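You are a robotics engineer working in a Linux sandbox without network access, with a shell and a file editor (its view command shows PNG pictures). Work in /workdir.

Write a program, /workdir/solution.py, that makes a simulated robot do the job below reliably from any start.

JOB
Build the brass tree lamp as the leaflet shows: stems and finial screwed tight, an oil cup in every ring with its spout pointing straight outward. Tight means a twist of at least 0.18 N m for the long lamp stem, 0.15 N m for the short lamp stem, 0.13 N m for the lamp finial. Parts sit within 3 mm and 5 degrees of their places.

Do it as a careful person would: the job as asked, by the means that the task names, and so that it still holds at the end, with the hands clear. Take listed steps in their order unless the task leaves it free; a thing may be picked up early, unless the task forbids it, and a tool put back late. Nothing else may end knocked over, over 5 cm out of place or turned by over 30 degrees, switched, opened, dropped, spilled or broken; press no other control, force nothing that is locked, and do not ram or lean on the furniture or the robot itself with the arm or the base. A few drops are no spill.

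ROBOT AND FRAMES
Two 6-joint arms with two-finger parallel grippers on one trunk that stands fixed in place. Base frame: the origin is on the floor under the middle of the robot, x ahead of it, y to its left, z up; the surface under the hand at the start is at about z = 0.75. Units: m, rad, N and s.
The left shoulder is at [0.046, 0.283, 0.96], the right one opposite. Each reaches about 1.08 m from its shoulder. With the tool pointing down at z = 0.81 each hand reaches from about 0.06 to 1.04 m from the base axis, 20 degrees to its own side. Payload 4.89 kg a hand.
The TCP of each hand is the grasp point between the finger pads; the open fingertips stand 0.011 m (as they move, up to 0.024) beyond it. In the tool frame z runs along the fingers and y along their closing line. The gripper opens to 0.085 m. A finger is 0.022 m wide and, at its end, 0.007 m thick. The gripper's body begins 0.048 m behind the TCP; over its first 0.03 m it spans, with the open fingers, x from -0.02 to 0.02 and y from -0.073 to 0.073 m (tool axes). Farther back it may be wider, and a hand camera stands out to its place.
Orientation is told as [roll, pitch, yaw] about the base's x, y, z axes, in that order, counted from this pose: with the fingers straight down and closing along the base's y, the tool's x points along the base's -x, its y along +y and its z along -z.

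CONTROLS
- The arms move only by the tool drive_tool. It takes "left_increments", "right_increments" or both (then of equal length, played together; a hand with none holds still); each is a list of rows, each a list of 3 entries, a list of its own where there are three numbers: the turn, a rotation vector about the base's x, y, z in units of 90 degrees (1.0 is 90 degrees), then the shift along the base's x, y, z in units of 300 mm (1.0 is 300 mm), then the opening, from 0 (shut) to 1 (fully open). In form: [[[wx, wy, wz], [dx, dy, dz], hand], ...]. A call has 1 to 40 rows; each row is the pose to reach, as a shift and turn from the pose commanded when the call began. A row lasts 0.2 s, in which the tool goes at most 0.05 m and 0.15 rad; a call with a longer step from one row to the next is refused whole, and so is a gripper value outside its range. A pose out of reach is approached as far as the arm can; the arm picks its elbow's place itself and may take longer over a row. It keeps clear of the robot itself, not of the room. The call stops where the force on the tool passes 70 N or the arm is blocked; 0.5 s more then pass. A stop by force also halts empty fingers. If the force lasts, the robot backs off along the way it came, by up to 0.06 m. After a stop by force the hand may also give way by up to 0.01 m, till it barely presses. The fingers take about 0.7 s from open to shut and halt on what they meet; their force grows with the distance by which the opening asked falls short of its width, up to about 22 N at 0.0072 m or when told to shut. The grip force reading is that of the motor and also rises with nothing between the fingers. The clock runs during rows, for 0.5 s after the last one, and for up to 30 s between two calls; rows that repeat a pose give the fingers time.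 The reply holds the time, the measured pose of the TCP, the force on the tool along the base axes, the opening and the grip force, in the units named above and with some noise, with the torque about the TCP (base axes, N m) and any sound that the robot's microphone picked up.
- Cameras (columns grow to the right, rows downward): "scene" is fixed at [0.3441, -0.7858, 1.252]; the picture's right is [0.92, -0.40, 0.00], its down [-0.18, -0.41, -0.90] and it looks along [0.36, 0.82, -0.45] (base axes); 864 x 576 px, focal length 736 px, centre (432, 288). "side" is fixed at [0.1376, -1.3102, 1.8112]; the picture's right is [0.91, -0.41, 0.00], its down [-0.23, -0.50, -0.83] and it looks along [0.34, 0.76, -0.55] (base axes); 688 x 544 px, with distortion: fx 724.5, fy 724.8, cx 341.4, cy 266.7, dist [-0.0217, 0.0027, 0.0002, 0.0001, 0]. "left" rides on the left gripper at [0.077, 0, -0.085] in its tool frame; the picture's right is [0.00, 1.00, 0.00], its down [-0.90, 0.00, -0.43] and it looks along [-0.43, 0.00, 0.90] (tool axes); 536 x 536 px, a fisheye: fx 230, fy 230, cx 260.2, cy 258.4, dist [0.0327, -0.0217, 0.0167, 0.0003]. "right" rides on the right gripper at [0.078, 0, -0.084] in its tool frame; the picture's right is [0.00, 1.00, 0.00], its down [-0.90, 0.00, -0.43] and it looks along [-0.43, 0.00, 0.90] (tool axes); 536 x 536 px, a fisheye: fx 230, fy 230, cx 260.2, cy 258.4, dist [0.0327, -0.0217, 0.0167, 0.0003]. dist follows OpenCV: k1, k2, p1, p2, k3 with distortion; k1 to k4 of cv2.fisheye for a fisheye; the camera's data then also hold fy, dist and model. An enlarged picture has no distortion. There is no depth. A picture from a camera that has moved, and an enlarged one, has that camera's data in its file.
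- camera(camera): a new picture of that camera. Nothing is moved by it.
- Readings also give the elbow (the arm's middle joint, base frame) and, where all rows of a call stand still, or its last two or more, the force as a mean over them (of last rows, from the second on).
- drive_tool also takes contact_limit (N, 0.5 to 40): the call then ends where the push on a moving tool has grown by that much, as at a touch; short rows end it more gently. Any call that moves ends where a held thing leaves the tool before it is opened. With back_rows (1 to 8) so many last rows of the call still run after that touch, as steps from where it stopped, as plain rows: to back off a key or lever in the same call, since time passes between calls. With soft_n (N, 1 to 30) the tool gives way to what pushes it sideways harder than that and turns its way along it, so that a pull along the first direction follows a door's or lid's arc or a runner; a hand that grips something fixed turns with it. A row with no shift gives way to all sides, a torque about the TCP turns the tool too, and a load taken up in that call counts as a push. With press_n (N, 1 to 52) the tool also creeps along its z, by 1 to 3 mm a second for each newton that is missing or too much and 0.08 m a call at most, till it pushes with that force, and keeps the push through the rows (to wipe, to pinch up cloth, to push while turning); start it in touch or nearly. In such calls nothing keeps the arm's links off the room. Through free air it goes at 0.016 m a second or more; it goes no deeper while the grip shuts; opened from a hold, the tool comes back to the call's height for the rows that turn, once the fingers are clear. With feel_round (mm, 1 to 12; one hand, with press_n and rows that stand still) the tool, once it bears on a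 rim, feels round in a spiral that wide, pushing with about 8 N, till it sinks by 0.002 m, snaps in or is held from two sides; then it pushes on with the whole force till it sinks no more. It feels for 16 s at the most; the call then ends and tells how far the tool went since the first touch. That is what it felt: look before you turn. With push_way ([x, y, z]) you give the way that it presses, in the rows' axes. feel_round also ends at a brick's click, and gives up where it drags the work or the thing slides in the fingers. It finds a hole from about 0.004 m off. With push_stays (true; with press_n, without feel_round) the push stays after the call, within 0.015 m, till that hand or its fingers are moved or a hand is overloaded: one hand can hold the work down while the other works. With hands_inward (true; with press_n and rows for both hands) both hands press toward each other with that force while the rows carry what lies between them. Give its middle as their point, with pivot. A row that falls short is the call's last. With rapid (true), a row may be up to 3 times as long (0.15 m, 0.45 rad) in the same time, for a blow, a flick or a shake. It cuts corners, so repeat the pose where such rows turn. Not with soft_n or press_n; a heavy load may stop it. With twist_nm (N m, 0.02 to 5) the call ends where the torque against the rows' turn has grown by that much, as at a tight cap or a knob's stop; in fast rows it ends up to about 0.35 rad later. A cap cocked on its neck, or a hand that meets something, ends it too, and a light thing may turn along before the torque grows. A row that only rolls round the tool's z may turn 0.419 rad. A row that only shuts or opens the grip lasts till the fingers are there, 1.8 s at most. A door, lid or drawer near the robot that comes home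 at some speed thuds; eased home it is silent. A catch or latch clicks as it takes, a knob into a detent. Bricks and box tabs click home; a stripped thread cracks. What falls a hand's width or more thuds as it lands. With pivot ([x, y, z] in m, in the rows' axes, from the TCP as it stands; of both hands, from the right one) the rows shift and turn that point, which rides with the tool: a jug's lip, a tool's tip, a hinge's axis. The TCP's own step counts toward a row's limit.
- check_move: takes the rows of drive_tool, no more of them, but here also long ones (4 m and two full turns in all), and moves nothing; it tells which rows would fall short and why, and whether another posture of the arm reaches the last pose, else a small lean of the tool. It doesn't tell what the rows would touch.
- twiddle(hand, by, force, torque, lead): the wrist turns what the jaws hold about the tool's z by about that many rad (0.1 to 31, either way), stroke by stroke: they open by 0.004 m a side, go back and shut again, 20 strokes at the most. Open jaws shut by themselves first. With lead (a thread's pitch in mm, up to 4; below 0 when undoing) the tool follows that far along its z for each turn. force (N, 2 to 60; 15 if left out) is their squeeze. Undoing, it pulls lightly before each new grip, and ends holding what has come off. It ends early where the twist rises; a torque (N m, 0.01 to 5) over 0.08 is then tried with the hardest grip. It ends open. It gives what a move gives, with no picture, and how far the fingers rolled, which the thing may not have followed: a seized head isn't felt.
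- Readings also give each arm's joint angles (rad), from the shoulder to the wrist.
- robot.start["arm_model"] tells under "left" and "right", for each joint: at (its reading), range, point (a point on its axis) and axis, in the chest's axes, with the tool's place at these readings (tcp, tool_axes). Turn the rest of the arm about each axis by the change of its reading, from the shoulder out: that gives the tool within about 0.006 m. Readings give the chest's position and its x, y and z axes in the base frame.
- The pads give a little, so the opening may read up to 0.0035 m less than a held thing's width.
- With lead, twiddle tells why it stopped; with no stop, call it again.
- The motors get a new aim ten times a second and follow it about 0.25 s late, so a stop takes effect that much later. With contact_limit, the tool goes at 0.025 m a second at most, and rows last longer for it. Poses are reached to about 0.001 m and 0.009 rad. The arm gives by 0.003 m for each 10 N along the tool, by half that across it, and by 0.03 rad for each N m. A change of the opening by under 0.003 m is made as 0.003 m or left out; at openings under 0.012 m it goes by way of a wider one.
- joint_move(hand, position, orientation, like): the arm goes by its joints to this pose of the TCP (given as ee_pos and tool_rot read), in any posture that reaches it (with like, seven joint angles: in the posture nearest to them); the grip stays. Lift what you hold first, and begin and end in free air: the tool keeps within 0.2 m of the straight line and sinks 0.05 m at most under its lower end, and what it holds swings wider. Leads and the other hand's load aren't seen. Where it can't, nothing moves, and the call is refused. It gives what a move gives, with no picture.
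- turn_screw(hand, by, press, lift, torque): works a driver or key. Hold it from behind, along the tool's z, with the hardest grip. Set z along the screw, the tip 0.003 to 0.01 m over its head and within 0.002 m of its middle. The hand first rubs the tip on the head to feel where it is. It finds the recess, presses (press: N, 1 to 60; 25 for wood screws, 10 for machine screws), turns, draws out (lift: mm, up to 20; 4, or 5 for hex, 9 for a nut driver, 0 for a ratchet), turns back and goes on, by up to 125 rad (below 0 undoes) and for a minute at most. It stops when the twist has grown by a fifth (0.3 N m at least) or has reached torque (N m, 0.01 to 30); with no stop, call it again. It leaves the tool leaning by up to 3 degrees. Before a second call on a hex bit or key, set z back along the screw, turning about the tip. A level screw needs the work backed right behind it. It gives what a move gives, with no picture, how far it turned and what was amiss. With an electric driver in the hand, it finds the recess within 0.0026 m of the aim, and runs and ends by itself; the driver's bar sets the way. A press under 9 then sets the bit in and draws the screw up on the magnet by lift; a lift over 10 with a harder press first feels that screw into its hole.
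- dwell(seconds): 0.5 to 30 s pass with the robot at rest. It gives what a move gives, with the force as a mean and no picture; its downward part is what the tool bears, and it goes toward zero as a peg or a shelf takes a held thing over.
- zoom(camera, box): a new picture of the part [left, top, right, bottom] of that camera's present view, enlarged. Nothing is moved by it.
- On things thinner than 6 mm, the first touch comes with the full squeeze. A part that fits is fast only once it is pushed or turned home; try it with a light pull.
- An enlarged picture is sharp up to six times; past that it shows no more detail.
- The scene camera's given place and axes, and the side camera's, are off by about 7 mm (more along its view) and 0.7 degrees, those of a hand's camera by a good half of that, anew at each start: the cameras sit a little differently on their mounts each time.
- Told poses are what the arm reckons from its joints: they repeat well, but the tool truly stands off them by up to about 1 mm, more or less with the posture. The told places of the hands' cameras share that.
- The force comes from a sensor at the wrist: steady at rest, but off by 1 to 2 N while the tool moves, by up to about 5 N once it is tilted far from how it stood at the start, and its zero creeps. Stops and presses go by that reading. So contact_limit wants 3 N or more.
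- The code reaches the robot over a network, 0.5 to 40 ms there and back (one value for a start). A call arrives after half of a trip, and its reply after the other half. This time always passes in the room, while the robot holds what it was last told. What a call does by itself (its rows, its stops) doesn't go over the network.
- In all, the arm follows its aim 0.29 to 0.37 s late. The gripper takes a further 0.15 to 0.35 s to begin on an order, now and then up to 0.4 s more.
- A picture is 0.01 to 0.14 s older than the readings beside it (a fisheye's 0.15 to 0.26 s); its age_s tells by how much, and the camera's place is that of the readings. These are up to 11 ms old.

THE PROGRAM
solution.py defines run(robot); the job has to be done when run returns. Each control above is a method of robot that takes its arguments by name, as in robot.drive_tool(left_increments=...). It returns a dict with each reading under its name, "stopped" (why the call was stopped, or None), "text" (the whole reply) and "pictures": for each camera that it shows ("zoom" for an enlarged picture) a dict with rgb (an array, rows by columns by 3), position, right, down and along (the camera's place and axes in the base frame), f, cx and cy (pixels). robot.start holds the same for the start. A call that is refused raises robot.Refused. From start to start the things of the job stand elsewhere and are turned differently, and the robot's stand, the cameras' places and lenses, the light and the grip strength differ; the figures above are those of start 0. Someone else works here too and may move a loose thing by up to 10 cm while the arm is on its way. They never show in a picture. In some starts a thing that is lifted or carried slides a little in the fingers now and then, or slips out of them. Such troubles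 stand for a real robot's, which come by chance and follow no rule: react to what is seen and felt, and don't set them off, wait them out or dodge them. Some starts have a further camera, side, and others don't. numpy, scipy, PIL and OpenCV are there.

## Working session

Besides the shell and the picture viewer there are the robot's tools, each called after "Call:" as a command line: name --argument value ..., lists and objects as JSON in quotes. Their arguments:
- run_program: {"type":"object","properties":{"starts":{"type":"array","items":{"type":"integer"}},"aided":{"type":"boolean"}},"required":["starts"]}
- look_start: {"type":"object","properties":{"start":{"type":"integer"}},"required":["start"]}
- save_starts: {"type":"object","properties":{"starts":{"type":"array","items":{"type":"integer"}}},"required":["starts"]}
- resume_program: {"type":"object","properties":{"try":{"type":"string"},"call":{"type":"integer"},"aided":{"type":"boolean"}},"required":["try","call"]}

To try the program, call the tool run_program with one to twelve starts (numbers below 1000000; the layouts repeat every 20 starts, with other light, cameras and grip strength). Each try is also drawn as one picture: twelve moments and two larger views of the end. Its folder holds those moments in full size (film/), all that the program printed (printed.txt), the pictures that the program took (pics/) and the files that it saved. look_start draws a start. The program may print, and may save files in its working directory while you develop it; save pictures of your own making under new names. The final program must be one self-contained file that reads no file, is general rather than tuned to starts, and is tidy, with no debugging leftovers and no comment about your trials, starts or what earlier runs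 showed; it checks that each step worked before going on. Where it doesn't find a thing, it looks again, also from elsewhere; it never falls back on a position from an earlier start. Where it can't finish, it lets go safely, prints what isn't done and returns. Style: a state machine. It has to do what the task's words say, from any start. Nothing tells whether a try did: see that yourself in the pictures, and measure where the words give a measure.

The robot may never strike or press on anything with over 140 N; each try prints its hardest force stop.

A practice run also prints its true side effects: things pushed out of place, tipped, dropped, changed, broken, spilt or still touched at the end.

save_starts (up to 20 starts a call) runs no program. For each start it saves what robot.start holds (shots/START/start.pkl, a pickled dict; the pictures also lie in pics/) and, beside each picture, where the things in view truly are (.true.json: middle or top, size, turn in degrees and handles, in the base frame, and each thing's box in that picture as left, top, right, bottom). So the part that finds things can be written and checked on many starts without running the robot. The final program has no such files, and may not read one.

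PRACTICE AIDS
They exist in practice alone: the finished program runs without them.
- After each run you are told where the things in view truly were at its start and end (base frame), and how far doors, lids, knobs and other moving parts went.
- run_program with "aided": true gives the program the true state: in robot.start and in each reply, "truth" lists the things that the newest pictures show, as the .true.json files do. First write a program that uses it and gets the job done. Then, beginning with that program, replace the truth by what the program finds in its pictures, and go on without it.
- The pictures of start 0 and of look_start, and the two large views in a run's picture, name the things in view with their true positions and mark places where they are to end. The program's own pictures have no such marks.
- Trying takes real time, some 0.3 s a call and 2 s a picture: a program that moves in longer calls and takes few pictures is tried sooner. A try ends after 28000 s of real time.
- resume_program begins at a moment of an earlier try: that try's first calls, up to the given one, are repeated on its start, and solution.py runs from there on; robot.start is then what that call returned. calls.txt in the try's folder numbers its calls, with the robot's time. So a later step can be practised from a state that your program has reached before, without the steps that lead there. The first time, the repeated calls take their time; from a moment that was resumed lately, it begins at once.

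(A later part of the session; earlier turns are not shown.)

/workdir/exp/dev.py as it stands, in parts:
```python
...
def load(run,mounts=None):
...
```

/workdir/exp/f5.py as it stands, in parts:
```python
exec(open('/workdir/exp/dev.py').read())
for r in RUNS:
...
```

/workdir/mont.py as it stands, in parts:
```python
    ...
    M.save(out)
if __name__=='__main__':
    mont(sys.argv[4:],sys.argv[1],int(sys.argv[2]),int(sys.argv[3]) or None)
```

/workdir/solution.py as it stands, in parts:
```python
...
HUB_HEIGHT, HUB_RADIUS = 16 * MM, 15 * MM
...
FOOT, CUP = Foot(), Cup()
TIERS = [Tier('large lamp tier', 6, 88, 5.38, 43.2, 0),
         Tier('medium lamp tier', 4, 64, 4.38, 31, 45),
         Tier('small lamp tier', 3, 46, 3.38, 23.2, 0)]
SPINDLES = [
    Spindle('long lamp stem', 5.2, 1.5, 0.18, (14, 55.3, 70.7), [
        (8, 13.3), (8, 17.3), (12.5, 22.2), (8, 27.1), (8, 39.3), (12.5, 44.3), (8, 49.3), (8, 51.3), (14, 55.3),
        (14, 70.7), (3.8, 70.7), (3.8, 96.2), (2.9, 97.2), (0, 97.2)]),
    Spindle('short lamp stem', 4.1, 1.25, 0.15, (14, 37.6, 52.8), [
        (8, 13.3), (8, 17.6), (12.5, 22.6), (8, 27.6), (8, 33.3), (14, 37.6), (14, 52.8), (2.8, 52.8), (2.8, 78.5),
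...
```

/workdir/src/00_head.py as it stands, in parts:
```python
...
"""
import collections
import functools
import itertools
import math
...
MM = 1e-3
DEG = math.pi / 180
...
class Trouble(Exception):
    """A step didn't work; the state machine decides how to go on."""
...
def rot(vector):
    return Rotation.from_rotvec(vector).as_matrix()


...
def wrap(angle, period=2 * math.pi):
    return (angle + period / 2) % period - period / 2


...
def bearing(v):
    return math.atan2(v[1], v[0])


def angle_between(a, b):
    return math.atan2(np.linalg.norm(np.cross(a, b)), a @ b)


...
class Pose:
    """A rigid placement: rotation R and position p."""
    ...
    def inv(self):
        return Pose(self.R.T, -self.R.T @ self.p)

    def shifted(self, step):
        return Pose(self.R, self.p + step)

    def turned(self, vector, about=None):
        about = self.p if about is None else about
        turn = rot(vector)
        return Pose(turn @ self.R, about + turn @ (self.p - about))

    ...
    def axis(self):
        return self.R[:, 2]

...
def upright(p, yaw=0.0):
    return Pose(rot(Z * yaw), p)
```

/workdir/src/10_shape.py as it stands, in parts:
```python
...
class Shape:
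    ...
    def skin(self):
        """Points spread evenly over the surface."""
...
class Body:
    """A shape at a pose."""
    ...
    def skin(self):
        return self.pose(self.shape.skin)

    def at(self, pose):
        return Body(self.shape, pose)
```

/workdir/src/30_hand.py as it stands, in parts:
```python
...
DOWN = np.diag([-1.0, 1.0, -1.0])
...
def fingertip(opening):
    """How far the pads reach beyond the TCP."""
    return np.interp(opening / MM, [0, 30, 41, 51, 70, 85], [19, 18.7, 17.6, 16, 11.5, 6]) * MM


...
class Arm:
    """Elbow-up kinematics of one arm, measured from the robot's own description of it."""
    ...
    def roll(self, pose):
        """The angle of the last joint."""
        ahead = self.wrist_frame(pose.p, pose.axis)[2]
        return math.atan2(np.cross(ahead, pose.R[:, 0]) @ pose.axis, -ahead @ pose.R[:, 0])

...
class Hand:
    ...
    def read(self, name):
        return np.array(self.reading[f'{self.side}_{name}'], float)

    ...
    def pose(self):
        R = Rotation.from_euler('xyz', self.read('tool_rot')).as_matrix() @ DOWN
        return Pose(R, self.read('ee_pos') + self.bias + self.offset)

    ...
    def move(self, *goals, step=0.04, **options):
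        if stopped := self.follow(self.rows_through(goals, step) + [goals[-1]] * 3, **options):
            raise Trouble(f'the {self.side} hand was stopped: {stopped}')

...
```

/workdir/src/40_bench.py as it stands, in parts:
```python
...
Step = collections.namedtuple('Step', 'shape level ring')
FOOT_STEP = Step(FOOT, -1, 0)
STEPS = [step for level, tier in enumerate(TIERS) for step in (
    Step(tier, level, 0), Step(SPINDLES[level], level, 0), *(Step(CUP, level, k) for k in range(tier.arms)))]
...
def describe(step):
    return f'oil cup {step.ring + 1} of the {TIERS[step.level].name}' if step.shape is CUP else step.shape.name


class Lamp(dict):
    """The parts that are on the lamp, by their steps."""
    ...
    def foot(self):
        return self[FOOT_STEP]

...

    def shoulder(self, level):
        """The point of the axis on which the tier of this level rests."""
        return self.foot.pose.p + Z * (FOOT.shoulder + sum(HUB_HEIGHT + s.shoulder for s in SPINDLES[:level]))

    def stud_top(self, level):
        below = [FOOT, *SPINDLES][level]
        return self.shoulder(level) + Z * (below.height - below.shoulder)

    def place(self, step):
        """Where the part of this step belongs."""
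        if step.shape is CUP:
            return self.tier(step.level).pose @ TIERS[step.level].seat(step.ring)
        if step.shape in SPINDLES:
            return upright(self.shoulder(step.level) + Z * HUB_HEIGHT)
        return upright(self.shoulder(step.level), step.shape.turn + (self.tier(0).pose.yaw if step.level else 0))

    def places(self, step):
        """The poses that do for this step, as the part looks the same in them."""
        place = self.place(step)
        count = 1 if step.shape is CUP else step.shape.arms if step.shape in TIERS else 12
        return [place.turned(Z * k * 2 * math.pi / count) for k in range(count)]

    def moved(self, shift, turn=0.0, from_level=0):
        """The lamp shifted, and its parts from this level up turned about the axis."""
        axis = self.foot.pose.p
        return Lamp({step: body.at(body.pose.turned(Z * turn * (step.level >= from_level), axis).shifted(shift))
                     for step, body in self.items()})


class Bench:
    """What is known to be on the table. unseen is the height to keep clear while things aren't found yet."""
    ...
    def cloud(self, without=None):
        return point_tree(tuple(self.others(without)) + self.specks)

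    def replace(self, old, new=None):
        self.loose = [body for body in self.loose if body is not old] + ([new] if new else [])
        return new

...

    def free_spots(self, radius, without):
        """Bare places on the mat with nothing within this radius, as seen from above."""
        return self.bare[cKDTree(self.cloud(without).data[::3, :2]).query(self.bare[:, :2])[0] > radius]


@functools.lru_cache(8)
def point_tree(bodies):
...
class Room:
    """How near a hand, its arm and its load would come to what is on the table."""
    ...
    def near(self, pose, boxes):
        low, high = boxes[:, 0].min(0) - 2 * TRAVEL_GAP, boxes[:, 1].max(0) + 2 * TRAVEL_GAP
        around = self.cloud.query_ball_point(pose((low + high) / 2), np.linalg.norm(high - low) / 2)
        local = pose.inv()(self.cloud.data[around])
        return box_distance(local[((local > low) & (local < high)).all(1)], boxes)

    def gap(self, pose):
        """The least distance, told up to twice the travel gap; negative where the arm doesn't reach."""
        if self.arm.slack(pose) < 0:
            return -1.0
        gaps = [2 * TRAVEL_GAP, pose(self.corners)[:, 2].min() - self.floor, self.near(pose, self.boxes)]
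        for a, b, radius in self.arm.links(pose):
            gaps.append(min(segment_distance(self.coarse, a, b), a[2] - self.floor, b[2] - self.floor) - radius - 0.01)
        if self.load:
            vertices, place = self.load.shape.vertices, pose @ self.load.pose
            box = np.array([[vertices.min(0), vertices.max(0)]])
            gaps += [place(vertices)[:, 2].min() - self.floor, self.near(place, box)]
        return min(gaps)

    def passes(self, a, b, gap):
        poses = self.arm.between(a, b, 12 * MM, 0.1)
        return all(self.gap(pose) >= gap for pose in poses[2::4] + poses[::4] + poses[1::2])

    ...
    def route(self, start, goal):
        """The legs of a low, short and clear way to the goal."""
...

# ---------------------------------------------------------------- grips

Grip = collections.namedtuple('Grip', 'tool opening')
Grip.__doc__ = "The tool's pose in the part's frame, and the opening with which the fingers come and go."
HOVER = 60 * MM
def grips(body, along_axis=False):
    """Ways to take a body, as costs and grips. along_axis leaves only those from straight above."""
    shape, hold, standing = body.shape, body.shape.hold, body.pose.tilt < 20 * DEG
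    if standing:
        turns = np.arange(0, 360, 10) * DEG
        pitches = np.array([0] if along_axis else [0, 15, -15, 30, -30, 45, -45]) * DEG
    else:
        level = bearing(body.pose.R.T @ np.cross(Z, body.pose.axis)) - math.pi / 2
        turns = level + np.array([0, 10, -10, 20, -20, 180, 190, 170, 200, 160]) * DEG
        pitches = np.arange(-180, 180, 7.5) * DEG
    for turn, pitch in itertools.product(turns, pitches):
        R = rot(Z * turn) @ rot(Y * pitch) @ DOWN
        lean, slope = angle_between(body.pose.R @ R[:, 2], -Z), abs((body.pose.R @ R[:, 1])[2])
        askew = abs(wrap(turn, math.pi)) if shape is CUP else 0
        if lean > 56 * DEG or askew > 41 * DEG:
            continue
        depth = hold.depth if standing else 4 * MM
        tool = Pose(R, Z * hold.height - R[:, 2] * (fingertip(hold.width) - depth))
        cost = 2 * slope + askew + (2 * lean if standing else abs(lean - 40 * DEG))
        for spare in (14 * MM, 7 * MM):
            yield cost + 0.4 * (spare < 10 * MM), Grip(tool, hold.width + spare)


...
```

View /workdir/v/a.png

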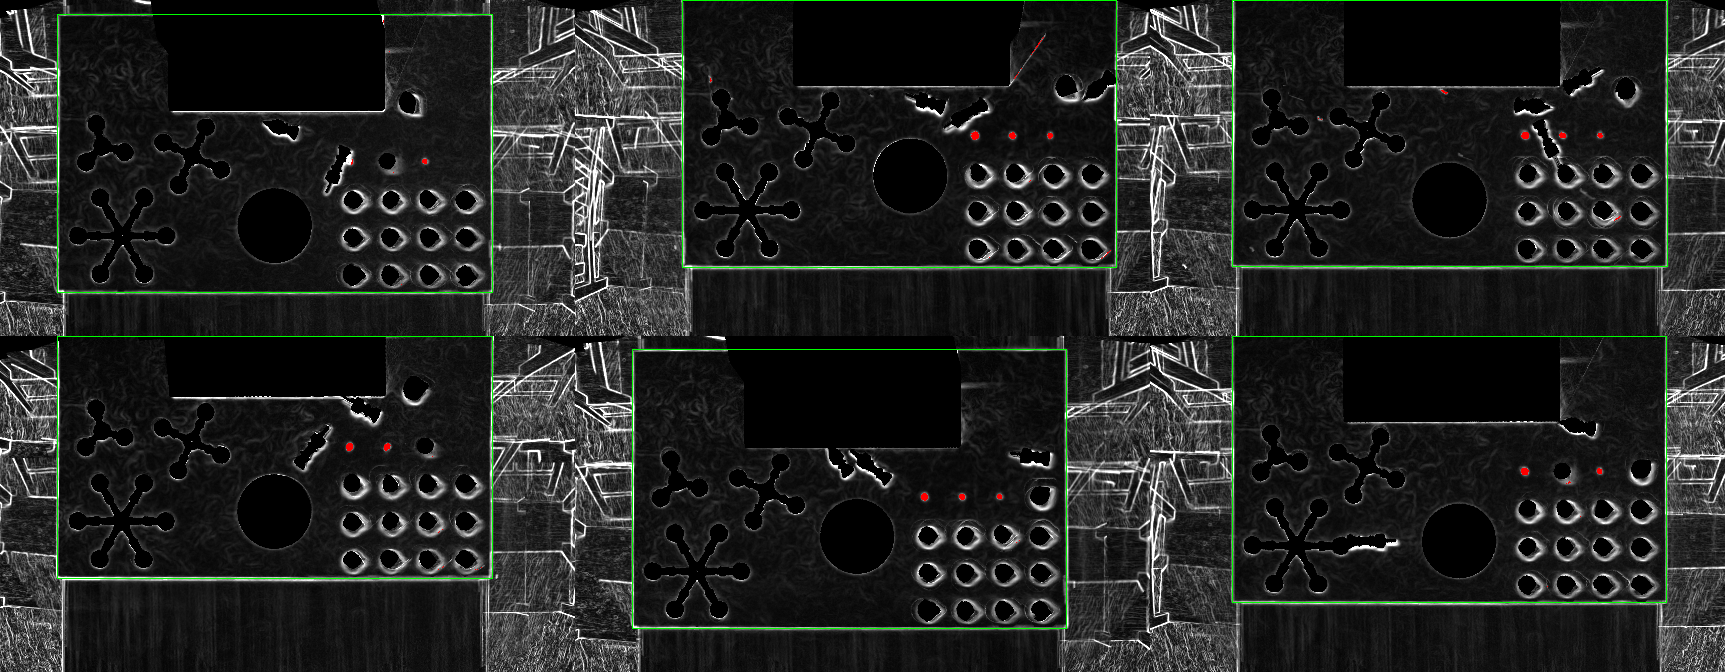

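```bash
cd /workdir && python3 - <<'E'
s=open('src/40_bench.py').read()
s=s[:s.index('# ---------------------------------------------------------------- grips')].rstrip('\n')+'\n'
s=s.replace('''    def shoulder(self, level):
        """The point of the axis on which the tier of this level rests."""
        return self.foot.pose.p + Z * (FOOT.shoulder + sum(HUB_HEIGHT + s.shoulder for s in SPINDLES[:level]))

    def stud_top(self, level):
        below = [FOOT, *SPINDLES][level]
        return self.shoulder(level) + Z * (below.height - below.shoulder)
''','''    def carrier(self, level):
        """The foot or stem whose stud takes the tier and the spindle of this level."""
        return self[Step(SPINDLES[level - 1], level - 1, 0)] if level else self.foot

    def shoulder(self, level):
        return self.carrier(level).pose(Z * self.carrier(level).shape.shoulder)

    def stud_top(self, level):
        return self.carrier(level).pose(Z * self.carrier(level).shape.height)
''')
s=s.replace('''        count = 1 if step.shape is CUP else step.shape.arms if step.shape in TIERS else 12''','''        count = step.shape.arms if step.shape in TIERS else 1''')
s=s.replace('''            vertices, place = self.load.shape.vertices, pose @ self.load.pose
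            box = np.array([[vertices.min(0), vertices.max(0)]])
            gaps += [place(vertices)[:, 2].min() - self.floor, self.near(place, box)]
''','''            points = pose(self.load.skin[::len(self.load.skin) // 300 + 1])
            gaps += [points[:, 2].min() - self.floor, self.cloud.query(points, distance_upper_bound=gaps[0])[0].min()]
''')
open('src/40_bench.py','w').write(s)
E
cat > src/45_plan.py <<'E'


# ---------------------------------------------------------------- planning a move

Grip = collections.namedtuple('Grip', 'tool opening')
Grip.__doc__ = "The tool's pose in the part's frame, and the opening with which the fingers come and go."
Move = collections.namedtuple('Move', 'hand body grip goal step')
Move.__doc__ = 'A part to be taken to a goal: on the lamp for this step, or on the mat if step is None.'
HOVER, LEAST_GAP, GOOD_GAP = 55 * MM, 1.5 * MM, 6 * MM
LAMP_RADIUS = TIERS[0].reach + 29 * MM


def standing(body):
    return body.pose.tilt < 20 * DEG


def grips(body, along_axis=False):
    """Ways to take a body, as costs and grips. along_axis leaves only those from straight above."""
    shape, hold = body.shape, body.shape.hold
    if standing(body):
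        turns = np.arange(0, 360, 10) * DEG
        pitches = np.array([0] if along_axis or shape in TIERS else [0, 15, -15, 30, -30]) * DEG
    else:
        level = bearing(body.pose.R.T @ np.cross(Z, body.pose.axis)) - math.pi / 2
        turns = level + np.array([0, 15, -15, 30, -30, 180, 195, 165, 210, 150]) * DEG
        pitches = np.arange(-180, 180, 7.5) * DEG
    for turn, pitch in itertools.product(turns, pitches):
        R = rot(Z * turn) @ rot(Y * pitch) @ DOWN
        lean, slope = angle_between(body.pose.R @ R[:, 2], -Z), abs((body.pose.R @ R[:, 1])[2])
        askew = abs(wrap(turn, math.pi)) if shape is CUP else 0
        if lean > 56 * DEG or askew > 41 * DEG:
            continue
        depth = hold.depth if standing(body) else 4 * MM
        tool = Pose(R, Z * hold.height - R[:, 2] * (fingertip(hold.width) - depth))
        for spare in (14 * MM, 7 * MM):
            yield 2 * slope + askew + 2 * lean * standing(body) + 0.4 * (spare < 10 * MM), Grip(tool, hold.width + spare)


def above(pose, height=HOVER):
    return pose.shifted(Z * height)


def cheapest(options, rate):
    """The option with the least cost plus rating, or None. Ratings aren't negative and are dear to work out."""
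    least, chosen = math.inf, None
    for cost, option in sorted(options, key=lambda pair: pair[0]):
        if cost >= least - 0.15:
            break
        if (total := cost + rate(option)) < least:
            least, chosen = total, option
    return chosen


class Planner:
    """Chooses hands, grips and places for the table as it is known now."""

    def __init__(self, bench, hands):
        self.bench, self.hands = bench, hands
        self.access, self.taking = functools.cache(self.access), functools.cache(self.taking)

    def access(self, hand, body, tool, opening):
        """The cost of crowding where the hand comes down to this pose without regard to the body; inf if it can't."""
        if min(hand.arm.slack(tool), hand.arm.slack(above(tool))) < 4 * MM:
            return math.inf
        room = Room(self.bench, hand.arm, opening, without=body)
        if room.gap(tool) < LEAST_GAP or room.gap(above(tool)) < GOOD_GAP or not room.passes(above(tool), tool, LEAST_GAP):
            return math.inf
        return max(0.0, 1 - room.near(tool, room.boxes) / GOOD_GAP) * 2

    def taking(self, hand, body, grip):
        """The cost of crowding in taking the body with this grip; inf if it can't be done."""
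        tool = body.pose @ grip.tool
        cost = self.access(hand, body, tool, grip.opening)
        if cost < math.inf:
            laden = Room(self.bench, hand.arm, body.shape.hold.width, body.at(grip.tool.inv()), body)
            if not laden.passes(above(tool, 0.03), above(tool), 3 * MM):
                return math.inf
        return cost

    def rate(self, move):
        cost = self.taking(move.hand, move.body, move.grip)
        if cost == math.inf:
            return cost
        return cost + self.access(move.hand, move.body, move.goal @ move.grip.tool, move.grip.opening)

    def strain(self, hand, tool):
        """The cost of a long reach and of a wrist near the end of its range."""
        slack = min(hand.arm.slack(tool), hand.arm.slack(above(tool)))
        if slack < 4 * MM:
            return math.inf
        return 0.005 / (slack + 0.01) + 0.5 * abs(tool.p[1] - hand.arm.base[1]) + 0.03 * hand.arm.roll(tool) ** 2

    def options(self, body, goals, step=None):
        """Costs and moves that take the body to one of the goals, which come with costs of their own."""
        for hand in self.hands:
            for cost, grip in grips(body, along_axis=step is not None and step.shape in SPINDLES):
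                if (cost := cost + self.strain(hand, body.pose @ grip.tool)) < math.inf:
                    for extra, goal in goals:
                        tool = goal @ grip.tool
                        if (lean := angle_between(tool.axis, -Z)) < 70 * DEG:
                            total = cost + extra + self.strain(hand, tool) + 2 * max(0.0, lean - 45 * DEG)
                            yield total, Move(hand, body, grip, goal, step)

    def mounting(self, body, step):
        """A move that takes the body straight to its place on the lamp."""
        if not standing(body):
            return None
        places = self.bench.lamp.places(step)
        if step.shape in SPINDLES:
            places = [places[0].turned(Z * turn) for turn in np.arange(0, 360, 60) * DEG]
        return cheapest(self.options(body, [(0.0, place) for place in places], step), self.rate)

    def spots(self, body, radius):
        """Free places for the body, well away from the lamp, the roomiest and handiest first."""
        spots, room = self.bench.free_spots(body)
        away = np.linalg.norm(spots - self.bench.lamp.foot.pose.p, axis=1) - radius - LAMP_RADIUS
        costs = (np.linalg.norm(spots - body.middle, axis=1) + 2 * np.abs(spots[:, 0] - self.bench.lamp.foot.pose.p[0] + 0.03)
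                 + 8 * np.maximum(0.05 + radius - room, 0) + 8 * np.maximum(0.06 - away, 0))
        chosen = []
        for k in np.argsort(costs):
            if room[k] > radius + 12 * MM and away[k] > 25 * MM:
                if all(np.linalg.norm(spots[k] - spot) > 0.05 for spot in chosen):
                    chosen.append(spots[k])
        return chosen[:10]

    def shifting(self, body, rest, useful=lambda body: True):
        """A move that sets the body down on the mat, resting this way, where it is of use."""
        if not any(self.taking(hand, body, grip) < math.inf for hand in self.hands for _, grip in grips(body)):
            return None
        radius = np.linalg.norm(rest.pose(body.shape.vertices)[:, :2], axis=1).max()
        for spot in self.spots(body, radius):
            goals = [upright(spot, turn) @ rest.pose for turn in np.arange(0, 360, 45) * DEG]
            goals = [(0.0, goal) for goal in goals if useful(body.at(goal))]
            if move := cheapest(self.options(body, goals), self.rate):
                return move
        return None

    def staging(self, body, step):
        """A move that stands the body where a hand can take it on to the lamp."""
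        mountable = functools.cache(lambda x, y: self.supposing(body, body.at(upright((x, y, self.bench.level))),
                                                                lambda planner, moved: planner.mounting(moved, step)))
        return self.shifting(body, body.shape.rests[0], lambda moved: mountable(*moved.pose.p[:2]))

    def turning(self, body):
        """A move that lays a lying spindle down with its top toward the robot, so that it can be stood up."""
        if body.shape not in SPINDLES or standing(body):
            return None
        return self.shifting(body, body.shape.rests[1], lambda moved: moved.pose.axis @ X < -0.5)

    def clearing(self, body):
        """A move that takes the body out of the way."""
        return self.shifting(body, body.shape.rests[0]) or self.turning(body)

    def supposing(self, body, moved, question):
        """The answer to the question if the body were moved."""
        bench = copy.copy(self.bench)
        return question(Planner(bench, self.hands), bench.replace(body, moved))

    def from_axis(self, body):
        return np.linalg.norm((body.skin - self.bench.lamp.foot.pose.p)[:, :2], axis=1).min()

    def next_move(self, step):
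        """The move that does the step, or one that prepares it."""
        loose = sorted(self.bench.loose, key=self.from_axis)
        if step == STEPS[0]:
            for body in loose:
                limit = LAMP_RADIUS + (-9 * MM if body.shape is CUP else 15 * MM)
                if body.shape not in (step.shape, SPINDLES[0]) and self.from_axis(body) < limit:
                    if move := self.clearing(body):
                        return move
        parts = [body for body in loose if body.shape is step.shape]
        for way in (lambda body: self.mounting(body, step), lambda body: self.staging(body, step), self.turning):
            for body in parts:
                if move := way(body):
                    return move
        for body in parts:
            for neighbour in sorted(loose, key=lambda other: np.linalg.norm(other.middle - body.middle))[1:3]:
                if move := self.clearing(neighbour):
                    return move
        raise Trouble(f'no way was found to take the {step.shape.name}')
E
python3 - <<'E'
s=open('/workdir/src/40_bench.py').read()
old=s[s.index('    def free_spots'):s.index('@functools.lru_cache(8)')]
s=s.replace(old,'''    def free_spots(self, without):
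        """Bare places on the mat, and how far it is from each to the nearest thing as seen from above."""
        return self.bare, cKDTree(self.cloud(without).data[::3, :2]).query(self.bare[:, :2])[0]


''')
open('/workdir/src/40_bench.py','w').write(s)
s=open('/workdir/src/00_head.py').read()
s=s.replace('import collections\n','import collections\nimport copy\n')
open('/workdir/src/00_head.py','w').write(s)
E
cat > exp/p1.py <<'E'
exec(open('/workdir/exp/dev.py').read())
NAMES={s.name:s for s in PARTS}
class FakeHand:
    def __init__(s,start,side): s.side,s.arm=side,Arm(start,side)
def bench_of(n):
    d=pickle.load(open(f'/workdir/exp/bench_{n}.pkl','rb'));b=Bench(d['foot'][2]);b.unseen=0
    b.leaflet=Body(LEAFLET_WITH_STAND,Pose(*d['leaflet']));b.mat=d['mat'];b.lamp[FOOT_STEP]=Body(FOOT,upright(d['foot']))
    b.loose=[Body(NAMES[k],Pose(R,p)) for k,R,p in d['loose']]
    class S: skin=d['specks']
    b.specks=(S,)
    x,y=np.meshgrid(np.arange(b.mat[0,0]+.04,b.mat[1,0]-.04,.01),np.arange(b.mat[0,1]+.04,b.mat[1,1]-.04,.01))
    b.bare=np.column_stack([x.ravel(),y.ravel(),np.full(x.size,b.level)])
    st=pickle.load(open(f'/workdir/shots/{n}/start.pkl','rb'))
    return b,[FakeHand(st,s) for s in('left','right')]
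if __name__=='__main__':
  for n in map(int,sys.argv[1:]):
    b,hands=bench_of(n);print('== start',n)
    for it in range(40):
        step=next((s for s in STEPS if s not in b.lamp),None)
        if not step: break
        t=time.time()
        try: m=Planner(b,hands).next_move(step)
        except Trouble as e: print('FAIL',describe(step),e,time.time()-t);break
        t=time.time()-t;a,c=m.body.pose@m.grip.tool,m.goal@m.grip.tool
        t2=time.time();b.replace(m.body)
        try: r=len(Room(b,m.hand.arm,m.body.shape.hold.width,m.body.at(m.grip.tool.inv())).route(above(a),above(c,.04 if m.step else HOVER)))
        except Trouble as e: r=str(e)
        if t>1.5 or not m.step or m.body.shape is not CUP or r not in (3,4): print(f'{m.body.shape.name:17s} {"mount" if m.step else "stand" if m.goal.tilt<.1 else "lay  "} {m.hand.side[0]} from {a.p[:2]} to {c.p[:2]} lean {angle_between(a.axis,-Z)/DEG:.0f}/{angle_between(c.axis,-Z)/DEG:.0f} roll {m.hand.arm.roll(a):.1f}/{m.hand.arm.roll(c):.1f} op {m.grip.opening/MM:.0f} {t:.1f}s route {r} {time.time()-t2:.1f}s')
        if m.step: b.lamp[m.step]=m.body.at(m.goal)
        else: b.replace(None,m.body.at(m.goal))
E
timeout 550 python3 exp/p1.py 1 4
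```

```text
== start 1
large lamp tier   mount l from [0.649 0.354] to [0.669 0.049] lean 0/0 roll 0.1/0.0 op 44 0.3s route 3 0.2s
long lamp stem    lay   l from [ 0.766 -0.067] to [0.622 0.274] lean 0/0 roll 0.0/0.0 op 42 20.4s route 3 0.1s
long lamp stem    stand l from [0.611 0.274] to [0.643 0.281] lean 45/45 roll 0.0/0.5 op 42 0.7s route 3 0.0s
long lamp stem    mount l from [0.636 0.274] to [0.669 0.049] lean 0/0 roll 0.3/-0.2 op 42 0.1s route 3 0.0s
medium lamp tier  mount l from [0.809 0.214] to [0.669 0.049] lean 0/0 roll 0.0/-0.1 op 44 0.1s route 3 0.2s
short lamp stem   mount r from [ 0.799 -0.175] to [0.669 0.049] lean 0/0 roll 0.2/-0.1 op 42 0.2s route 3 0.2s
small lamp tier   mount l from [0.829 0.394] to [0.669 0.049] lean 0/0 roll -0.1/0.2 op 44 0.1s route 3 0.8s
lamp finial       lay   r from [0.863 0.033] to [ 0.651 -0.171] lean 43/43 roll -2.2/-0.6 op 40 9.5s route 3 0.2s
lamp finial       stand r from [ 0.637 -0.157] to [ 0.644 -0.174] lean 39/53 roll -1.1/-0.5 op 40 1.1s route 3 0.1s
lamp finial       mount r from [ 0.636 -0.166] to [0.669 0.049] lean 0/0 roll -0.3/0.2 op 40 0.2s route 4 0.2s
== start 4
medium lamp tier  stand l from [0.861 0.114] to [0.856 0.136] lean 0/0 roll 0.1/-0.3 op 44 0.2s route 3 0.0s
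large lamp tier   mount l from [0.701 0.255] to [ 0.769 -0.072] lean 0/0 roll 0.1/-0.1 op 44 0.2s route 3 0.2s
long lamp stem    lay   r from [ 0.884 -0.171] to [0.69  0.152] lean 23/23 roll -1.0/-1.2 op 42 17.0s route 3 0.1s
long lamp stem    stand l from [0.678 0.164] to [0.743 0.153] lean 45/45 roll -0.6/0.6 op 42 0.8s route 3 0.0s
long lamp stem    mount l from [0.736 0.146] to [ 0.769 -0.072] lean 0/0 roll -0.2/0.3 op 42 0.2s route 3 0.0s
medium lamp tier  mount l from [0.856 0.136] to [ 0.769 -0.072] lean 0/0 roll -0.1/0.2 op 44 0.1s route 3 0.2s
oil cup           stand r from [ 0.945 -0.38 ] to [ 0.706 -0.264] lean 0/0 roll 1.1/-0.0 op 55 3.0s route 3 0.0s
oil cup           stand r from [ 0.706 -0.264] to [ 0.696 -0.264] lean 0/0 roll -0.0/-0.0 op 55 3.5s route 3 0.0s
oil cup           stand r from [ 0.696 -0.264] to [ 0.696 -0.264] lean 0/0 roll -0.0/-0.0 op 55 3.5s route 3 0.0s
oil cup           stand r from [ 0.696 -0.264] to [ 0.696 -0.264] lean 0/0 roll -0.0/-0.0 op 55 3.9s route 3 0.0s
oil cup           stand r from [ 0.696 -0.264] to [ 0.696 -0.264] lean 0/0 roll -0.0/-0.0 op 55 3.7s route 3 0.0s
oil cup           stand r from [ 0.696 -0.264] to [ 0.696 -0.264] lean 0/0 roll -0.0/-0.0 op 55 3.6s route 3 0.0s
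oil cup           stand r from [ 0.696 -0.264] to [ 0.696 -0.264] lean 0/0 roll -0.0/-0.0 op 55 3.5s route 3 0.0s
oil cup           stand r from [ 0.696 -0.264] to [ 0.696 -0.264] lean 0/0 roll -0.0/-0.0 op 55 3.8s route 3 0.0s
oil cup           stand r from [ 0.696 -0.264] to [ 0.696 -0.264] lean 0/0 roll -0.0/-0.0 op 55 3.9s route 3 0.0s
oil cup           stand r from [ 0.696 -0.264] to [ 0.696 -0.264] lean 0/0 roll -0.0/-0.0 op 55 3.7s route 3 0.0s
oil cup           stand r from [ 0.696 -0.264] to [ 0.696 -0.264] lean 0/0 roll -0.0/-0.0 op 55 3.8s route 3 0.0s
oil cup           stand r from [ 0.696 -0.264] to [ 0.696 -0.264] lean 0/0 roll -0.0/-0.0 op 55 3.9s route 3 0.0s
oil cup           stand r from [ 0.696 -0.264] to [ 0.696 -0.264] lean 0/0 roll -0.0/-0.0 op 55 3.8s route 3 0.0s
oil cup           stand r from [ 0.696 -0.264] to [ 0.696 -0.264] lean 0/0 roll -0.0/-0.0 op 55 3.7s route 3 0.0s
oil cup           stand r from [ 0.696 -0.264] to [ 0.696 -0.264] lean 0/0 roll -0.0/-0.0 op 55 3.8s route 3 0.0s
oil cup           stand r from [ 0.696 -0.264] to [ 0.696 -0.264] lean 0/0 roll -0.0/-0.0 op 55 3.8s route 3 0.0s
oil cup           stand r from [ 0.696 -0.264] to [ 0.696 -0.264] lean 0/0 roll -0.0/-0.0 op 55 3.9s route 3 0.0s
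oil cup           stand r from [ 0.696 -0.264] to [ 0.696 -0.264] lean 0/0 roll -0.0/-0.0 op 55 4.2s route 3 0.0s
oil cup           stand r from [ 0.696 -0.264] to [ 0.696 -0.264] lean 0/0 roll -0.0/-0.0 op 55 3.9s route 3 0.0s
oil cup           stand r from [ 0.696 -0.264] to [ 0.696 -0.264] lean 0/0 roll -0.0/-0.0 op 55 4.1s route 3 0.0s
oil cup           stand r from [ 0.696 -0.264] to [ 0.696 -0.264] lean 0/0 roll -0.0/-0.0 op 55 4.0s route 3 0.0s
oil cup           stand r from [ 0.696 -0.264] to [ 0.696 -0.264] lean 0/0 roll -0.0/-0.0 op 55 4.1s route 3 0.0s
oil cup           stand r from [ 0.696 -0.264] to [ 0.696 -0.264] lean 0/0 roll -0.0/-0.0 op 55 4.3s route 3 0.0s
oil cup           stand r from [ 0.696 -0.264] to [ 0.696 -0.264] lean 0/0 roll -0.0/-0.0 op 55 4.2s route 3 0.0s
oil cup           stand r from [ 0.696 -0.264] to [ 0.696 -0.264] lean 0/0 roll -0.0/-0.0 op 55 4.3s route 3 0.0s
oil cup           stand r from [ 0.696 -0.264] to [ 0.696 -0.264] lean 0/0 roll -0.0/-0.0 op 55 4.1s route 3 0.0s
oil cup           stand r from [ 0.696 -0.264] to [ 0.696 -0.264] lean 0/0 roll -0.0/-0.0 op 55 4.2s route 3 0.0s
oil cup           stand r from [ 0.696 -0.264] to [ 0.696 -0.264] lean 0/0 roll -0.0/-0.0 op 55 4.3s route 3 0.0s
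```

```bash
cd /workdir && cat > exp/p2.py <<'E'
__name__='x'
exec(open('/workdir/exp/p1.py').read())
b,hands=bench_of(4)
s=[x for x in b.loose if x.shape is SPINDLES[1]][0];print(s.pose.p,s.pose.axis,s.middle,b.mat)
b.loose=[x for x in b.loose if x is s or np.linalg.norm(x.middle-s.middle)>.1]
P=Planner(b,hands);h=hands[1]
for c,g in sorted(grips(s),key=lambda q:q[0])[:60:2]:
    t=s.pose@g.tool;room=Room(b,h.arm,g.opening,without=s)
    print(round(c,2),t.axis,'slack %.3f %.3f gap %.4f %.4f'%(h.arm.slack(t),h.arm.slack(above(t)),room.gap(t),room.gap(above(t))),P.taking(h,s,g))
E
python3 exp/p2.py
```

```text
[ 0.905 -0.137  0.773] [0.325 0.946 0.   ] [ 0.917 -0.1    0.773] [[ 0.586 -0.484]
 [ 1.12   0.384]]
0.0 [ 0.258  0.75  -0.609] slack 0.107 0.110 gap -0.0085 0.0290 inf
0.0 [ 0.198  0.576 -0.793] slack 0.090 0.089 gap 0.0051 0.0300 0.043781993751260906
0.0 [ 0.124  0.362 -0.924] slack 0.060 0.055 gap 0.0060 0.0300 0.0
0.0 [ 0.042  0.123 -0.991] slack 0.021 0.014 gap 0.0025 0.0292 1.17861416140047
0.0 [-0.042 -0.123 -0.991] slack -0.024 -0.030 gap -1.0000 -1.0000 inf
0.0 [-0.124 -0.362 -0.924] slack -0.070 -0.077 gap -1.0000 -1.0000 inf
0.0 [-0.198 -0.576 -0.793] slack -0.118 -0.123 gap -1.0000 -1.0000 inf
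0.0 [-0.258 -0.75  -0.609] slack -0.166 -0.169 gap -1.0000 -1.0000 inf
0.0 [-0.258 -0.75  -0.609] slack -0.166 -0.169 gap -1.0000 -1.0000 inf
0.0 [-0.163 -0.473 -0.866] slack -0.094 -0.100 gap -1.0000 -1.0000 inf
0.0 [-0.084 -0.245 -0.966] slack -0.047 -0.053 gap -1.0000 -1.0000 inf
0.0 [ 0. -0. -1.] slack -0.001 -0.008 gap -1.0000 -1.0000 inf
0.0 [ 0.084  0.245 -0.966] slack 0.041 0.036 gap 0.0044 0.0300 0.5342958547722354
0.0 [ 0.163  0.473 -0.866] slack 0.076 0.073 gap 0.0061 0.0300 0.0
0.0 [ 0.23   0.669 -0.707] slack 0.100 0.101 gap 0.0036 0.0300 0.8091337101016254
0.4 [ 0.258  0.75  -0.609] slack 0.107 0.110 gap -0.0085 0.0300 inf
0.4 [ 0.198  0.576 -0.793] slack 0.090 0.089 gap 0.0045 0.0300 0.0
0.4 [ 0.124  0.362 -0.924] slack 0.060 0.055 gap 0.0066 0.0300 0.0
0.4 [ 0.042  0.123 -0.991] slack 0.021 0.014 gap 0.0056 0.0300 0.12227688973417239
0.4 [-0.042 -0.123 -0.991] slack -0.024 -0.030 gap -1.0000 -1.0000 inf
0.4 [-0.124 -0.362 -0.924] slack -0.070 -0.077 gap -1.0000 -1.0000 inf
0.4 [-0.198 -0.576 -0.793] slack -0.118 -0.123 gap -1.0000 -1.0000 inf
0.4 [-0.258 -0.75  -0.609] slack -0.166 -0.169 gap -1.0000 -1.0000 inf
0.4 [-0.23  -0.669 -0.707] slack -0.142 -0.146 gap -1.0000 -1.0000 inf
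0.4 [-0.163 -0.473 -0.866] slack -0.094 -0.100 gap -1.0000 -1.0000 inf
0.4 [-0.084 -0.245 -0.966] slack -0.047 -0.053 gap -1.0000 -1.0000 inf
0.4 [ 0. -0. -1.] slack -0.001 -0.008 gap -1.0000 -1.0000 inf
0.4 [ 0.084  0.245 -0.966] slack 0.041 0.036 gap 0.0068 0.0300 0.0
0.4 [ 0.163  0.473 -0.866] slack 0.076 0.073 gap 0.0055 0.0300 0.0
0.4 [ 0.23   0.669 -0.707] slack 0.100 0.101 gap 0.0038 0.0300 0.0
```

```bash
cd /workdir && python3 - <<'E'
s=open('src/45_plan.py').read()
s=s[:s.index('class Planner')]+'''def strain(hand, tool):
    """The cost of a long reach and of a wrist near the end of its range; inf out of reach."""
    slack = min(hand.arm.slack(tool), hand.arm.slack(above(tool)))
    if slack < 4 * MM:
        return math.inf
    return 0.005 / (slack + 0.01) + 0.5 * abs(tool.p[1] - hand.arm.base[1]) + 0.03 * hand.arm.roll(tool) ** 2


class Planner:
    """Chooses hands, grips and places for the table as it is known now. Costs are inf for what can't be done."""

    def __init__(self, bench, hands):
        self.bench, self.hands = bench, hands
        self.takes, self.taking = functools.cache(self.takes), functools.cache(self.taking)

    def supposing(self, lamp=None, **changes):
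        """A planner for the table as it would be with another lamp, or with an old body replaced by a new one."""
        bench = copy.copy(self.bench)
        bench.lamp = lamp or bench.lamp
        bench.replace(changes.get('old'), changes.get('new'))
        return Planner(bench, self.hands)

    def access(self, hand, body, tool, opening):
        """The cost of crowding where the hand comes down to this pose, leaving the body out."""
        room = Room(self.bench, hand.arm, opening, without=body)
        if room.gap(tool) < LEAST_GAP or room.gap(above(tool)) < GOOD_GAP or not room.passes(above(tool), tool, LEAST_GAP):
            return math.inf
        return 2 * max(0.0, 1 - room.near(tool, room.boxes) / GOOD_GAP)

    def takes(self, body, along_axis=False):
        """Costs, hands and grips within reach of the body, the best first."""
        takes = [(cost + strain(hand, body.pose @ grip.tool), hand, grip)
                 for cost, grip in grips(body, along_axis) for hand in self.hands]
        return sorted((take for take in takes if take[0] < math.inf), key=lambda take: take[0])

    def taking(self, hand, body, grip):
        """The cost of crowding in taking the body with this grip and lifting it."""
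        tool = body.pose @ grip.tool
        cost = self.access(hand, body, tool, grip.opening)
        laden = Room(self.bench, hand.arm, body.shape.hold.width, body.at(grip.tool.inv()), body)
        return cost if cost < math.inf and laden.passes(above(tool, 0.03), above(tool), 3 * MM) else math.inf

    def best_move(self, body, takes, goals, step=None, useful=lambda goal: True):
        """The cheapest move of the body to one of the goals."""
        def rate(move):
            cost = self.taking(move.hand, body, move.grip)
            if cost < math.inf:
                cost += self.access(move.hand, body, move.goal @ move.grip.tool, move.grip.opening)
            return cost if cost < math.inf and useful(move.goal) else math.inf

        options = []
        for (cost, hand, grip), goal in itertools.product(takes, goals):
            tool = goal @ grip.tool
            if (lean := angle_between(tool.axis, -Z)) < 70 * DEG:
                cost += strain(hand, tool) + 2 * max(0.0, lean - 45 * DEG)
                options.append((cost, Move(hand, body, grip, goal, step)))
        return cheapest(options, rate)

    def mounting(self, body, step):
        """A move that takes the body straight to its place on the lamp."""
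        if not standing(body):
            return None
        places = self.bench.lamp.places(step)
        if step.shape in SPINDLES:
            places = [places[0].turned(Z * turn) for turn in np.arange(0, 360, 60) * DEG]
        return self.best_move(body, self.takes(body, step.shape in SPINDLES), places, step)

    def spots(self, body, radius):
        """Free places for the body, well away from the lamp, the roomiest and handiest first."""
        (spots, room), axis = self.bench.free_spots(body), self.bench.lamp.foot.pose.p
        room, away = room - radius, np.linalg.norm(spots - axis, axis=1) - radius - LAMP_RADIUS
        costs = (np.linalg.norm(spots - body.middle, axis=1) + np.abs(spots[:, 0] - axis[0] + 0.05)
                 + 8 * np.maximum(0.05 - room, 0) + 8 * np.maximum(0.06 - away, 0))
        chosen = []
        for k in np.argsort(costs):
            if room[k] > 12 * MM and away[k] > 25 * MM and all(np.linalg.norm(spots[k] - spot) > 0.06 for spot in chosen):
                chosen.append(spots[k])
        return chosen

    def shifting(self, body, rest, useful=lambda goal: True):
        """A move that sets the body down on the mat, resting this way, where it is of use."""
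        takes = [take for take in self.takes(body) if take[2].tool.axis @ rest.pose.R[2] < -math.cos(70 * DEG)]
        takes = list(itertools.islice((take for take in takes if self.taking(take[1], body, take[2]) < math.inf), 60))
        radius = np.linalg.norm(rest.pose(body.shape.vertices)[:, :2], axis=1).max()
        for spot in self.spots(body, radius) if takes else ():
            goals = [upright(spot, turn) @ rest.pose for turn in np.arange(0, 360, 45) * DEG]
            if move := self.best_move(body, takes, goals, useful=functools.cache(useful)):
                return move
        return None

    def staging(self, body, step):
        """A move that stands the body where a hand can take it on to the lamp."""
        def mountable(goal):
            moved = body.at(goal)
            return self.supposing(old=body, new=moved).mounting(moved, step)
        return self.shifting(body, body.shape.rests[0], mountable)

    def turning(self, body):
        """A move that lays a lying spindle down with its top toward the robot, so that it can be stood up."""
        if body.shape not in SPINDLES or standing(body):
            return None
        return self.shifting(body, body.shape.rests[1], lambda goal: goal.axis @ X < -0.5)

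    def clearing(self, body):
        """A move that takes the body out of the way."""
        return self.shifting(body, body.shape.rests[0]) or self.turning(body)

    def shut_in(self):
        """The loose parts that the finished lamp would leave no room to take."""
        later = self.supposing(self.bench.lamp.finished())
        return [body for body in self.bench.loose if body.shape is not TIERS[0] and self.from_axis(body) < 0.2
                and not any(later.taking(hand, body, grip) < 1 for _, hand, grip in self.takes(body))]

    def from_axis(self, body):
        return np.linalg.norm((body.skin - self.bench.lamp.foot.pose.p)[:, :2], axis=1).min()

    def moves(self, step):
        """What could be done toward the step, the most direct first; None for what turns out not to work."""
        if step == STEPS[0]:
            yield from map(self.clearing, self.shut_in())
        parts = sorted((body for body in self.bench.loose if body.shape is step.shape), key=self.from_axis)
        yield from (self.mounting(body, step) for body in parts)
        yield from (self.staging(body, step) for body in parts)
        yield from map(self.turning, parts)
        for body in parts:
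            around = cKDTree(body.skin)
            yield from (self.clearing(other) for other in self.bench.loose
                        if other is not body and around.query(other.skin)[0].min() < 25 * MM)

    def next_move(self, step):
        for move in filter(None, self.moves(step)):
            return move
        raise Trouble(f'no way was found to take the {step.shape.name}')
'''
open('src/45_plan.py','w').write(s)
s=open('src/40_bench.py').read()
s=s.replace('''    def moved(self, shift''','''    def finished(self):
        lamp = Lamp(self)
        for step in STEPS:
            lamp.setdefault(step, Body(step.shape, lamp.place(step)))
        return lamp

    def moved(self, shift''')
open('src/40_bench.py','w').write(s)
E
sed -i 's/for it in range(40)/for it in range(28)/' exp/p1.py
(timeout 550 python3 exp/p1.py 1 4 8 > /tmp/a.txt &  timeout 550 python3 exp/p1.py 10 13 18 > /tmp/b.txt; wait); cat /tmp/a.txt /tmp/b.txt | cut -c1-150
```

```text
== start 1
large lamp tier   mount l from [0.649 0.354] to [0.669 0.049] lean 0/0 roll 0.1/0.0 op 44 1.8s route 3 0.2s
long lamp stem    lay   l from [ 0.766 -0.067] to [0.612 0.274] lean 0/0 roll 0.0/0.0 op 42 5.1s route 3 0.1s
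long lamp stem    stand l from [0.601 0.274] to [0.623 0.281] lean 45/45 roll 0.0/0.5 op 42 1.0s route 3 0.0s
long lamp stem    mount l from [0.616 0.274] to [0.669 0.049] lean 0/0 roll 0.3/-0.2 op 42 0.3s route 3 0.1s
medium lamp tier  mount l from [0.809 0.214] to [0.669 0.049] lean 0/0 roll 0.0/-0.1 op 44 0.2s route 3 0.3s
short lamp stem   mount r from [ 0.799 -0.175] to [0.669 0.049] lean 0/0 roll 0.2/-0.1 op 42 0.2s route 3 0.3s
small lamp tier   mount l from [0.829 0.394] to [0.669 0.049] lean 0/0 roll -0.1/0.2 op 44 0.1s route 3 1.0s
lamp finial       lay   r from [0.863 0.033] to [ 0.641 -0.171] lean 43/43 roll -2.2/-0.6 op 40 3.1s route 3 0.2s
lamp finial       stand r from [ 0.627 -0.157] to [ 0.634 -0.174] lean 39/53 roll -1.1/-0.5 op 40 2.1s route 3 0.1s
lamp finial       mount r from [ 0.626 -0.166] to [0.669 0.049] lean 0/0 roll -0.3/0.2 op 40 0.3s route 4 0.2s
== start 4
short lamp stem   lay   r from [ 0.916 -0.103] to [0.628 0.094] lean 38/38 roll -2.0/-1.1 op 42 6.1s route 3 0.1s
large lamp tier   mount l from [0.701 0.255] to [ 0.769 -0.072] lean 0/0 roll 0.1/-0.1 op 44 1.8s route 3 0.2s
long lamp stem    lay   r from [ 0.88  -0.165] to [0.694 0.194] lean 7/7 roll -1.2/0.2 op 42 3.4s route 3 0.2s
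long lamp stem    stand l from [0.688 0.188] to [0.706 0.206] lean 45/45 roll -2.1/0.1 op 42 1.3s route 3 0.0s
long lamp stem    mount l from [0.716 0.206] to [ 0.769 -0.072] lean 0/0 roll -0.2/0.1 op 42 0.2s route 3 0.1s
medium lamp tier  mount l from [0.861 0.114] to [ 0.769 -0.072] lean 0/0 roll 0.1/0.0 op 44 0.2s route 3 1.3s
short lamp stem   stand l from [0.615 0.107] to [0.683 0.103] lean 45/45 roll -0.5/0.7 op 42 1.3s route 3 0.0s
short lamp stem   mount r from [0.676 0.096] to [ 0.769 -0.072] lean 0/0 roll 0.4/-0.1 op 42 0.3s route 4 0.2s
small lamp tier   stand l from [0.881 0.295] to [0.726 0.176] lean 0/0 roll 0.1/-0.0 op 44 26.3s route 3 0.0s
small lamp tier   mount r from [0.726 0.176] to [ 0.769 -0.072] lean 0/0 roll -0.2/0.1 op 44 0.2s route 3 0.9s
lamp finial       stand r from [ 0.934 -0.433] to [ 0.846 -0.444] lean 47/45 roll 2.5/0.2 op 40 1.0s route 3 0.1s
lamp finial       mount r from [ 0.856 -0.444] to [ 0.769 -0.072] lean 0/0 roll 0.2/-0.3 op 40 0.2s route 3 0.1s
oil cup           mount r from [ 0.772 -0.431] to [ 0.815 -0.072] lean 0/0 roll -1.3/-0.3 op 55 0.2s route no clear way was found for the hand 3.0s
== start 8
large lamp tier   mount l from [0.701 0.305] to [ 0.721 -0.   ] lean 0/0 roll -0.0/-0.1 op 44 0.9s route 3 0.2s
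long lamp stem    stand r from [ 0.813 -0.208] to [ 0.818 -0.209] lean 30/60 roll 0.4/-1.2 op 42 2.3s route 3 0.1s
long lamp stem    mount r from [ 0.818 -0.196] to [ 0.721 -0.   ] lean 0/0 roll -0.1/0.1 op 42 0.2s route 3 0.1s
medium lamp tier  mount l from [0.861 0.164] to [ 0.721 -0.   ] lean 0/0 roll 0.1/-0.0 op 44 0.2s route 3 0.3s
short lamp stem   lay   r from [ 0.962 -0.275] to [ 0.661 -0.207] lean 15/15 roll 2.1/0.6 op 42 1.4s route 3 0.1s
short lamp stem   stand r from [ 0.657 -0.217] to [ 0.675 -0.213] lean 45/45 roll 0.7/-0.6 op 42 2.2s route 3 0.1s
short lamp stem   mount r from [ 0.668 -0.206] to [ 0.721 -0.   ] lean 0/0 roll -0.2/0.3 op 42 0.3s route 4 0.2s
small lamp tier   mount l from [0.881 0.344] to [ 0.721 -0.   ] lean 0/0 roll -0.2/0.0 op 44 0.1s route 3 1.2s
lamp finial       stand r from [ 0.907 -0.179] to [ 0.768 -0.199] lean 32/60 roll 1.5/-1.2 op 40 2.3s route 3 0.1s
lamp finial       mount r from [ 0.768 -0.186] to [ 0.721 -0.   ] lean 0/0 roll -0.1/0.1 op 40 0.2s route 3 0.2s
== start 10
large lamp tier   mount l from [0.751 0.356] to [0.77 0.05] lean 0/0 roll 0.1/-0.0 op 44 2.4s route 3 0.2s
long lamp stem    lay   l from [ 0.908 -0.036] to [0.715 0.274] lean 15/15 roll 2.8/0.0 op 42 2.0s route 3 0.1s
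long lamp stem    stand l from [0.701 0.274] to [0.733 0.281] lean 45/45 roll 0.0/0.5 op 42 0.8s route 3 0.0s
long lamp stem    mount l from [0.726 0.274] to [0.77 0.05] lean 0/0 roll 0.3/-0.2 op 42 0.2s route 3 0.1s
medium lamp tier  mount l from [0.91  0.215] to [0.77 0.05] lean 0/0 roll -0.0/-0.1 op 44 0.2s route 3 0.3s
short lamp stem   lay   r from [ 0.975 -0.125] to [ 0.719 -0.159] lean 45/45 roll -2.3/-0.6 op 42 1.6s route 3 0.1s
short lamp stem   stand r from [ 0.708 -0.148] to [ 0.726 -0.166] lean 22/68 roll -1.1/-0.3 op 42 1.6s route 3 0.1s
short lamp stem   mount l from [ 0.716 -0.156] to [0.77 0.05] lean 0/0 roll 0.3/-0.2 op 42 0.3s route 4 0.2s
small lamp tier   mount l from [0.931 0.395] to [0.77 0.05] lean 0/0 roll -0.0/0.1 op 44 0.1s route 3 1.0s
lamp finial       stand r from [ 0.901 -0.251] to [ 0.726 -0.186] lean 0/0 roll 0.1/0.0 op 40 23.1s route 3 0.0s
lamp finial       mount l from [ 0.726 -0.186] to [0.77 0.05] lean 0/0 roll 0.1/-0.2 op 40 0.3s route 4 0.3s
== start 13
large lamp tier   mount l from [0.65  0.355] to [0.72  0.035] lean 0/0 roll 0.1/0.0 op 44 8.7s route 3 0.2s
lamp finial       lay   l from [0.875 0.079] to [0.642 0.242] lean 15/15 roll -2.3/0.2 op 33 4.9s route 3 0.1s
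long lamp stem    lay   l from [0.87  0.028] to [0.661 0.376] lean 21/21 roll 1.1/2.2 op 35 2.0s route 3 0.1s
long lamp stem    stand l from [0.658 0.384] to [0.683 0.373] lean 45/45 roll -1.1/0.4 op 42 0.8s route 3 0.0s
long lamp stem    mount l from [0.676 0.366] to [0.72  0.035] lean 0/0 roll 0.1/-0.2 op 42 0.2s route 3 0.1s
medium lamp tier  mount l from [0.81  0.215] to [0.72  0.035] lean 0/0 roll 0.0/-0.1 op 44 0.2s route no clear way was found for the hand 2.1s
short lamp stem   stand r from [ 0.882 -0.293] to [ 0.866 -0.294] lean 45/45 roll 1.1/0.0 op 42 0.9s route 3 0.1s
short lamp stem   mount r from [ 0.876 -0.294] to [0.72  0.035] lean 0/0 roll 0.2/-0.3 op 42 0.2s route 3 0.1s
small lamp tier   mount l from [0.83  0.395] to [0.72  0.035] lean 0/0 roll -0.1/0.2 op 44 0.1s route 3 1.0s
lamp finial       stand l from [0.632 0.246] to [0.673 0.253] lean 47/45 roll 0.1/0.5 op 40 1.4s route 3 0.1s
lamp finial       mount l from [0.666 0.246] to [0.72  0.035] lean 0/0 roll 0.3/-0.2 op 40 0.3s route 4 0.2s
== start 18
large lamp tier   mount l from [0.702 0.306] to [ 0.711 -0.019] lean 0/0 roll -0.0/-0.1 op 44 2.0s route 3 0.2s
long lamp stem    stand l from [0.712 0.133] to [0.678 0.186] lean 22/68 roll -1.2/-2.8 op 42 1.9s route 3 0.1s
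long lamp stem    mount l from [0.668 0.176] to [ 0.711 -0.019] lean 0/0 roll -0.3/0.2 op 42 0.3s route 3 0.1s
medium lamp tier  mount l from [0.861 0.165] to [ 0.711 -0.019] lean 0/0 roll 0.1/-0.0 op 44 0.2s route 3 0.3s
short lamp stem   mount r from [ 0.851 -0.225] to [ 0.711 -0.019] lean 0/0 roll 0.1/-0.2 op 42 0.2s route 3 0.3s
small lamp tier   mount l from [0.881 0.345] to [ 0.711 -0.019] lean 0/0 roll -0.2/0.1 op 44 0.1s route 3 1.1s
lamp finial       lay   r from [ 0.939 -0.26 ] to [ 0.673 -0.259] lean 43/43 roll -1.6/-0.5 op 40 1.3s route 3 0.0s
lamp finial       stand r from [ 0.658 -0.244] to [ 0.665 -0.261] lean 47/45 roll -0.9/-0.5 op 40 1.8s route 3 0.1s
lamp finial       mount r from [ 0.658 -0.254] to [ 0.711 -0.019] lean 0/0 roll -0.3/0.1 op 40 0.3s route 4 0.3s
```

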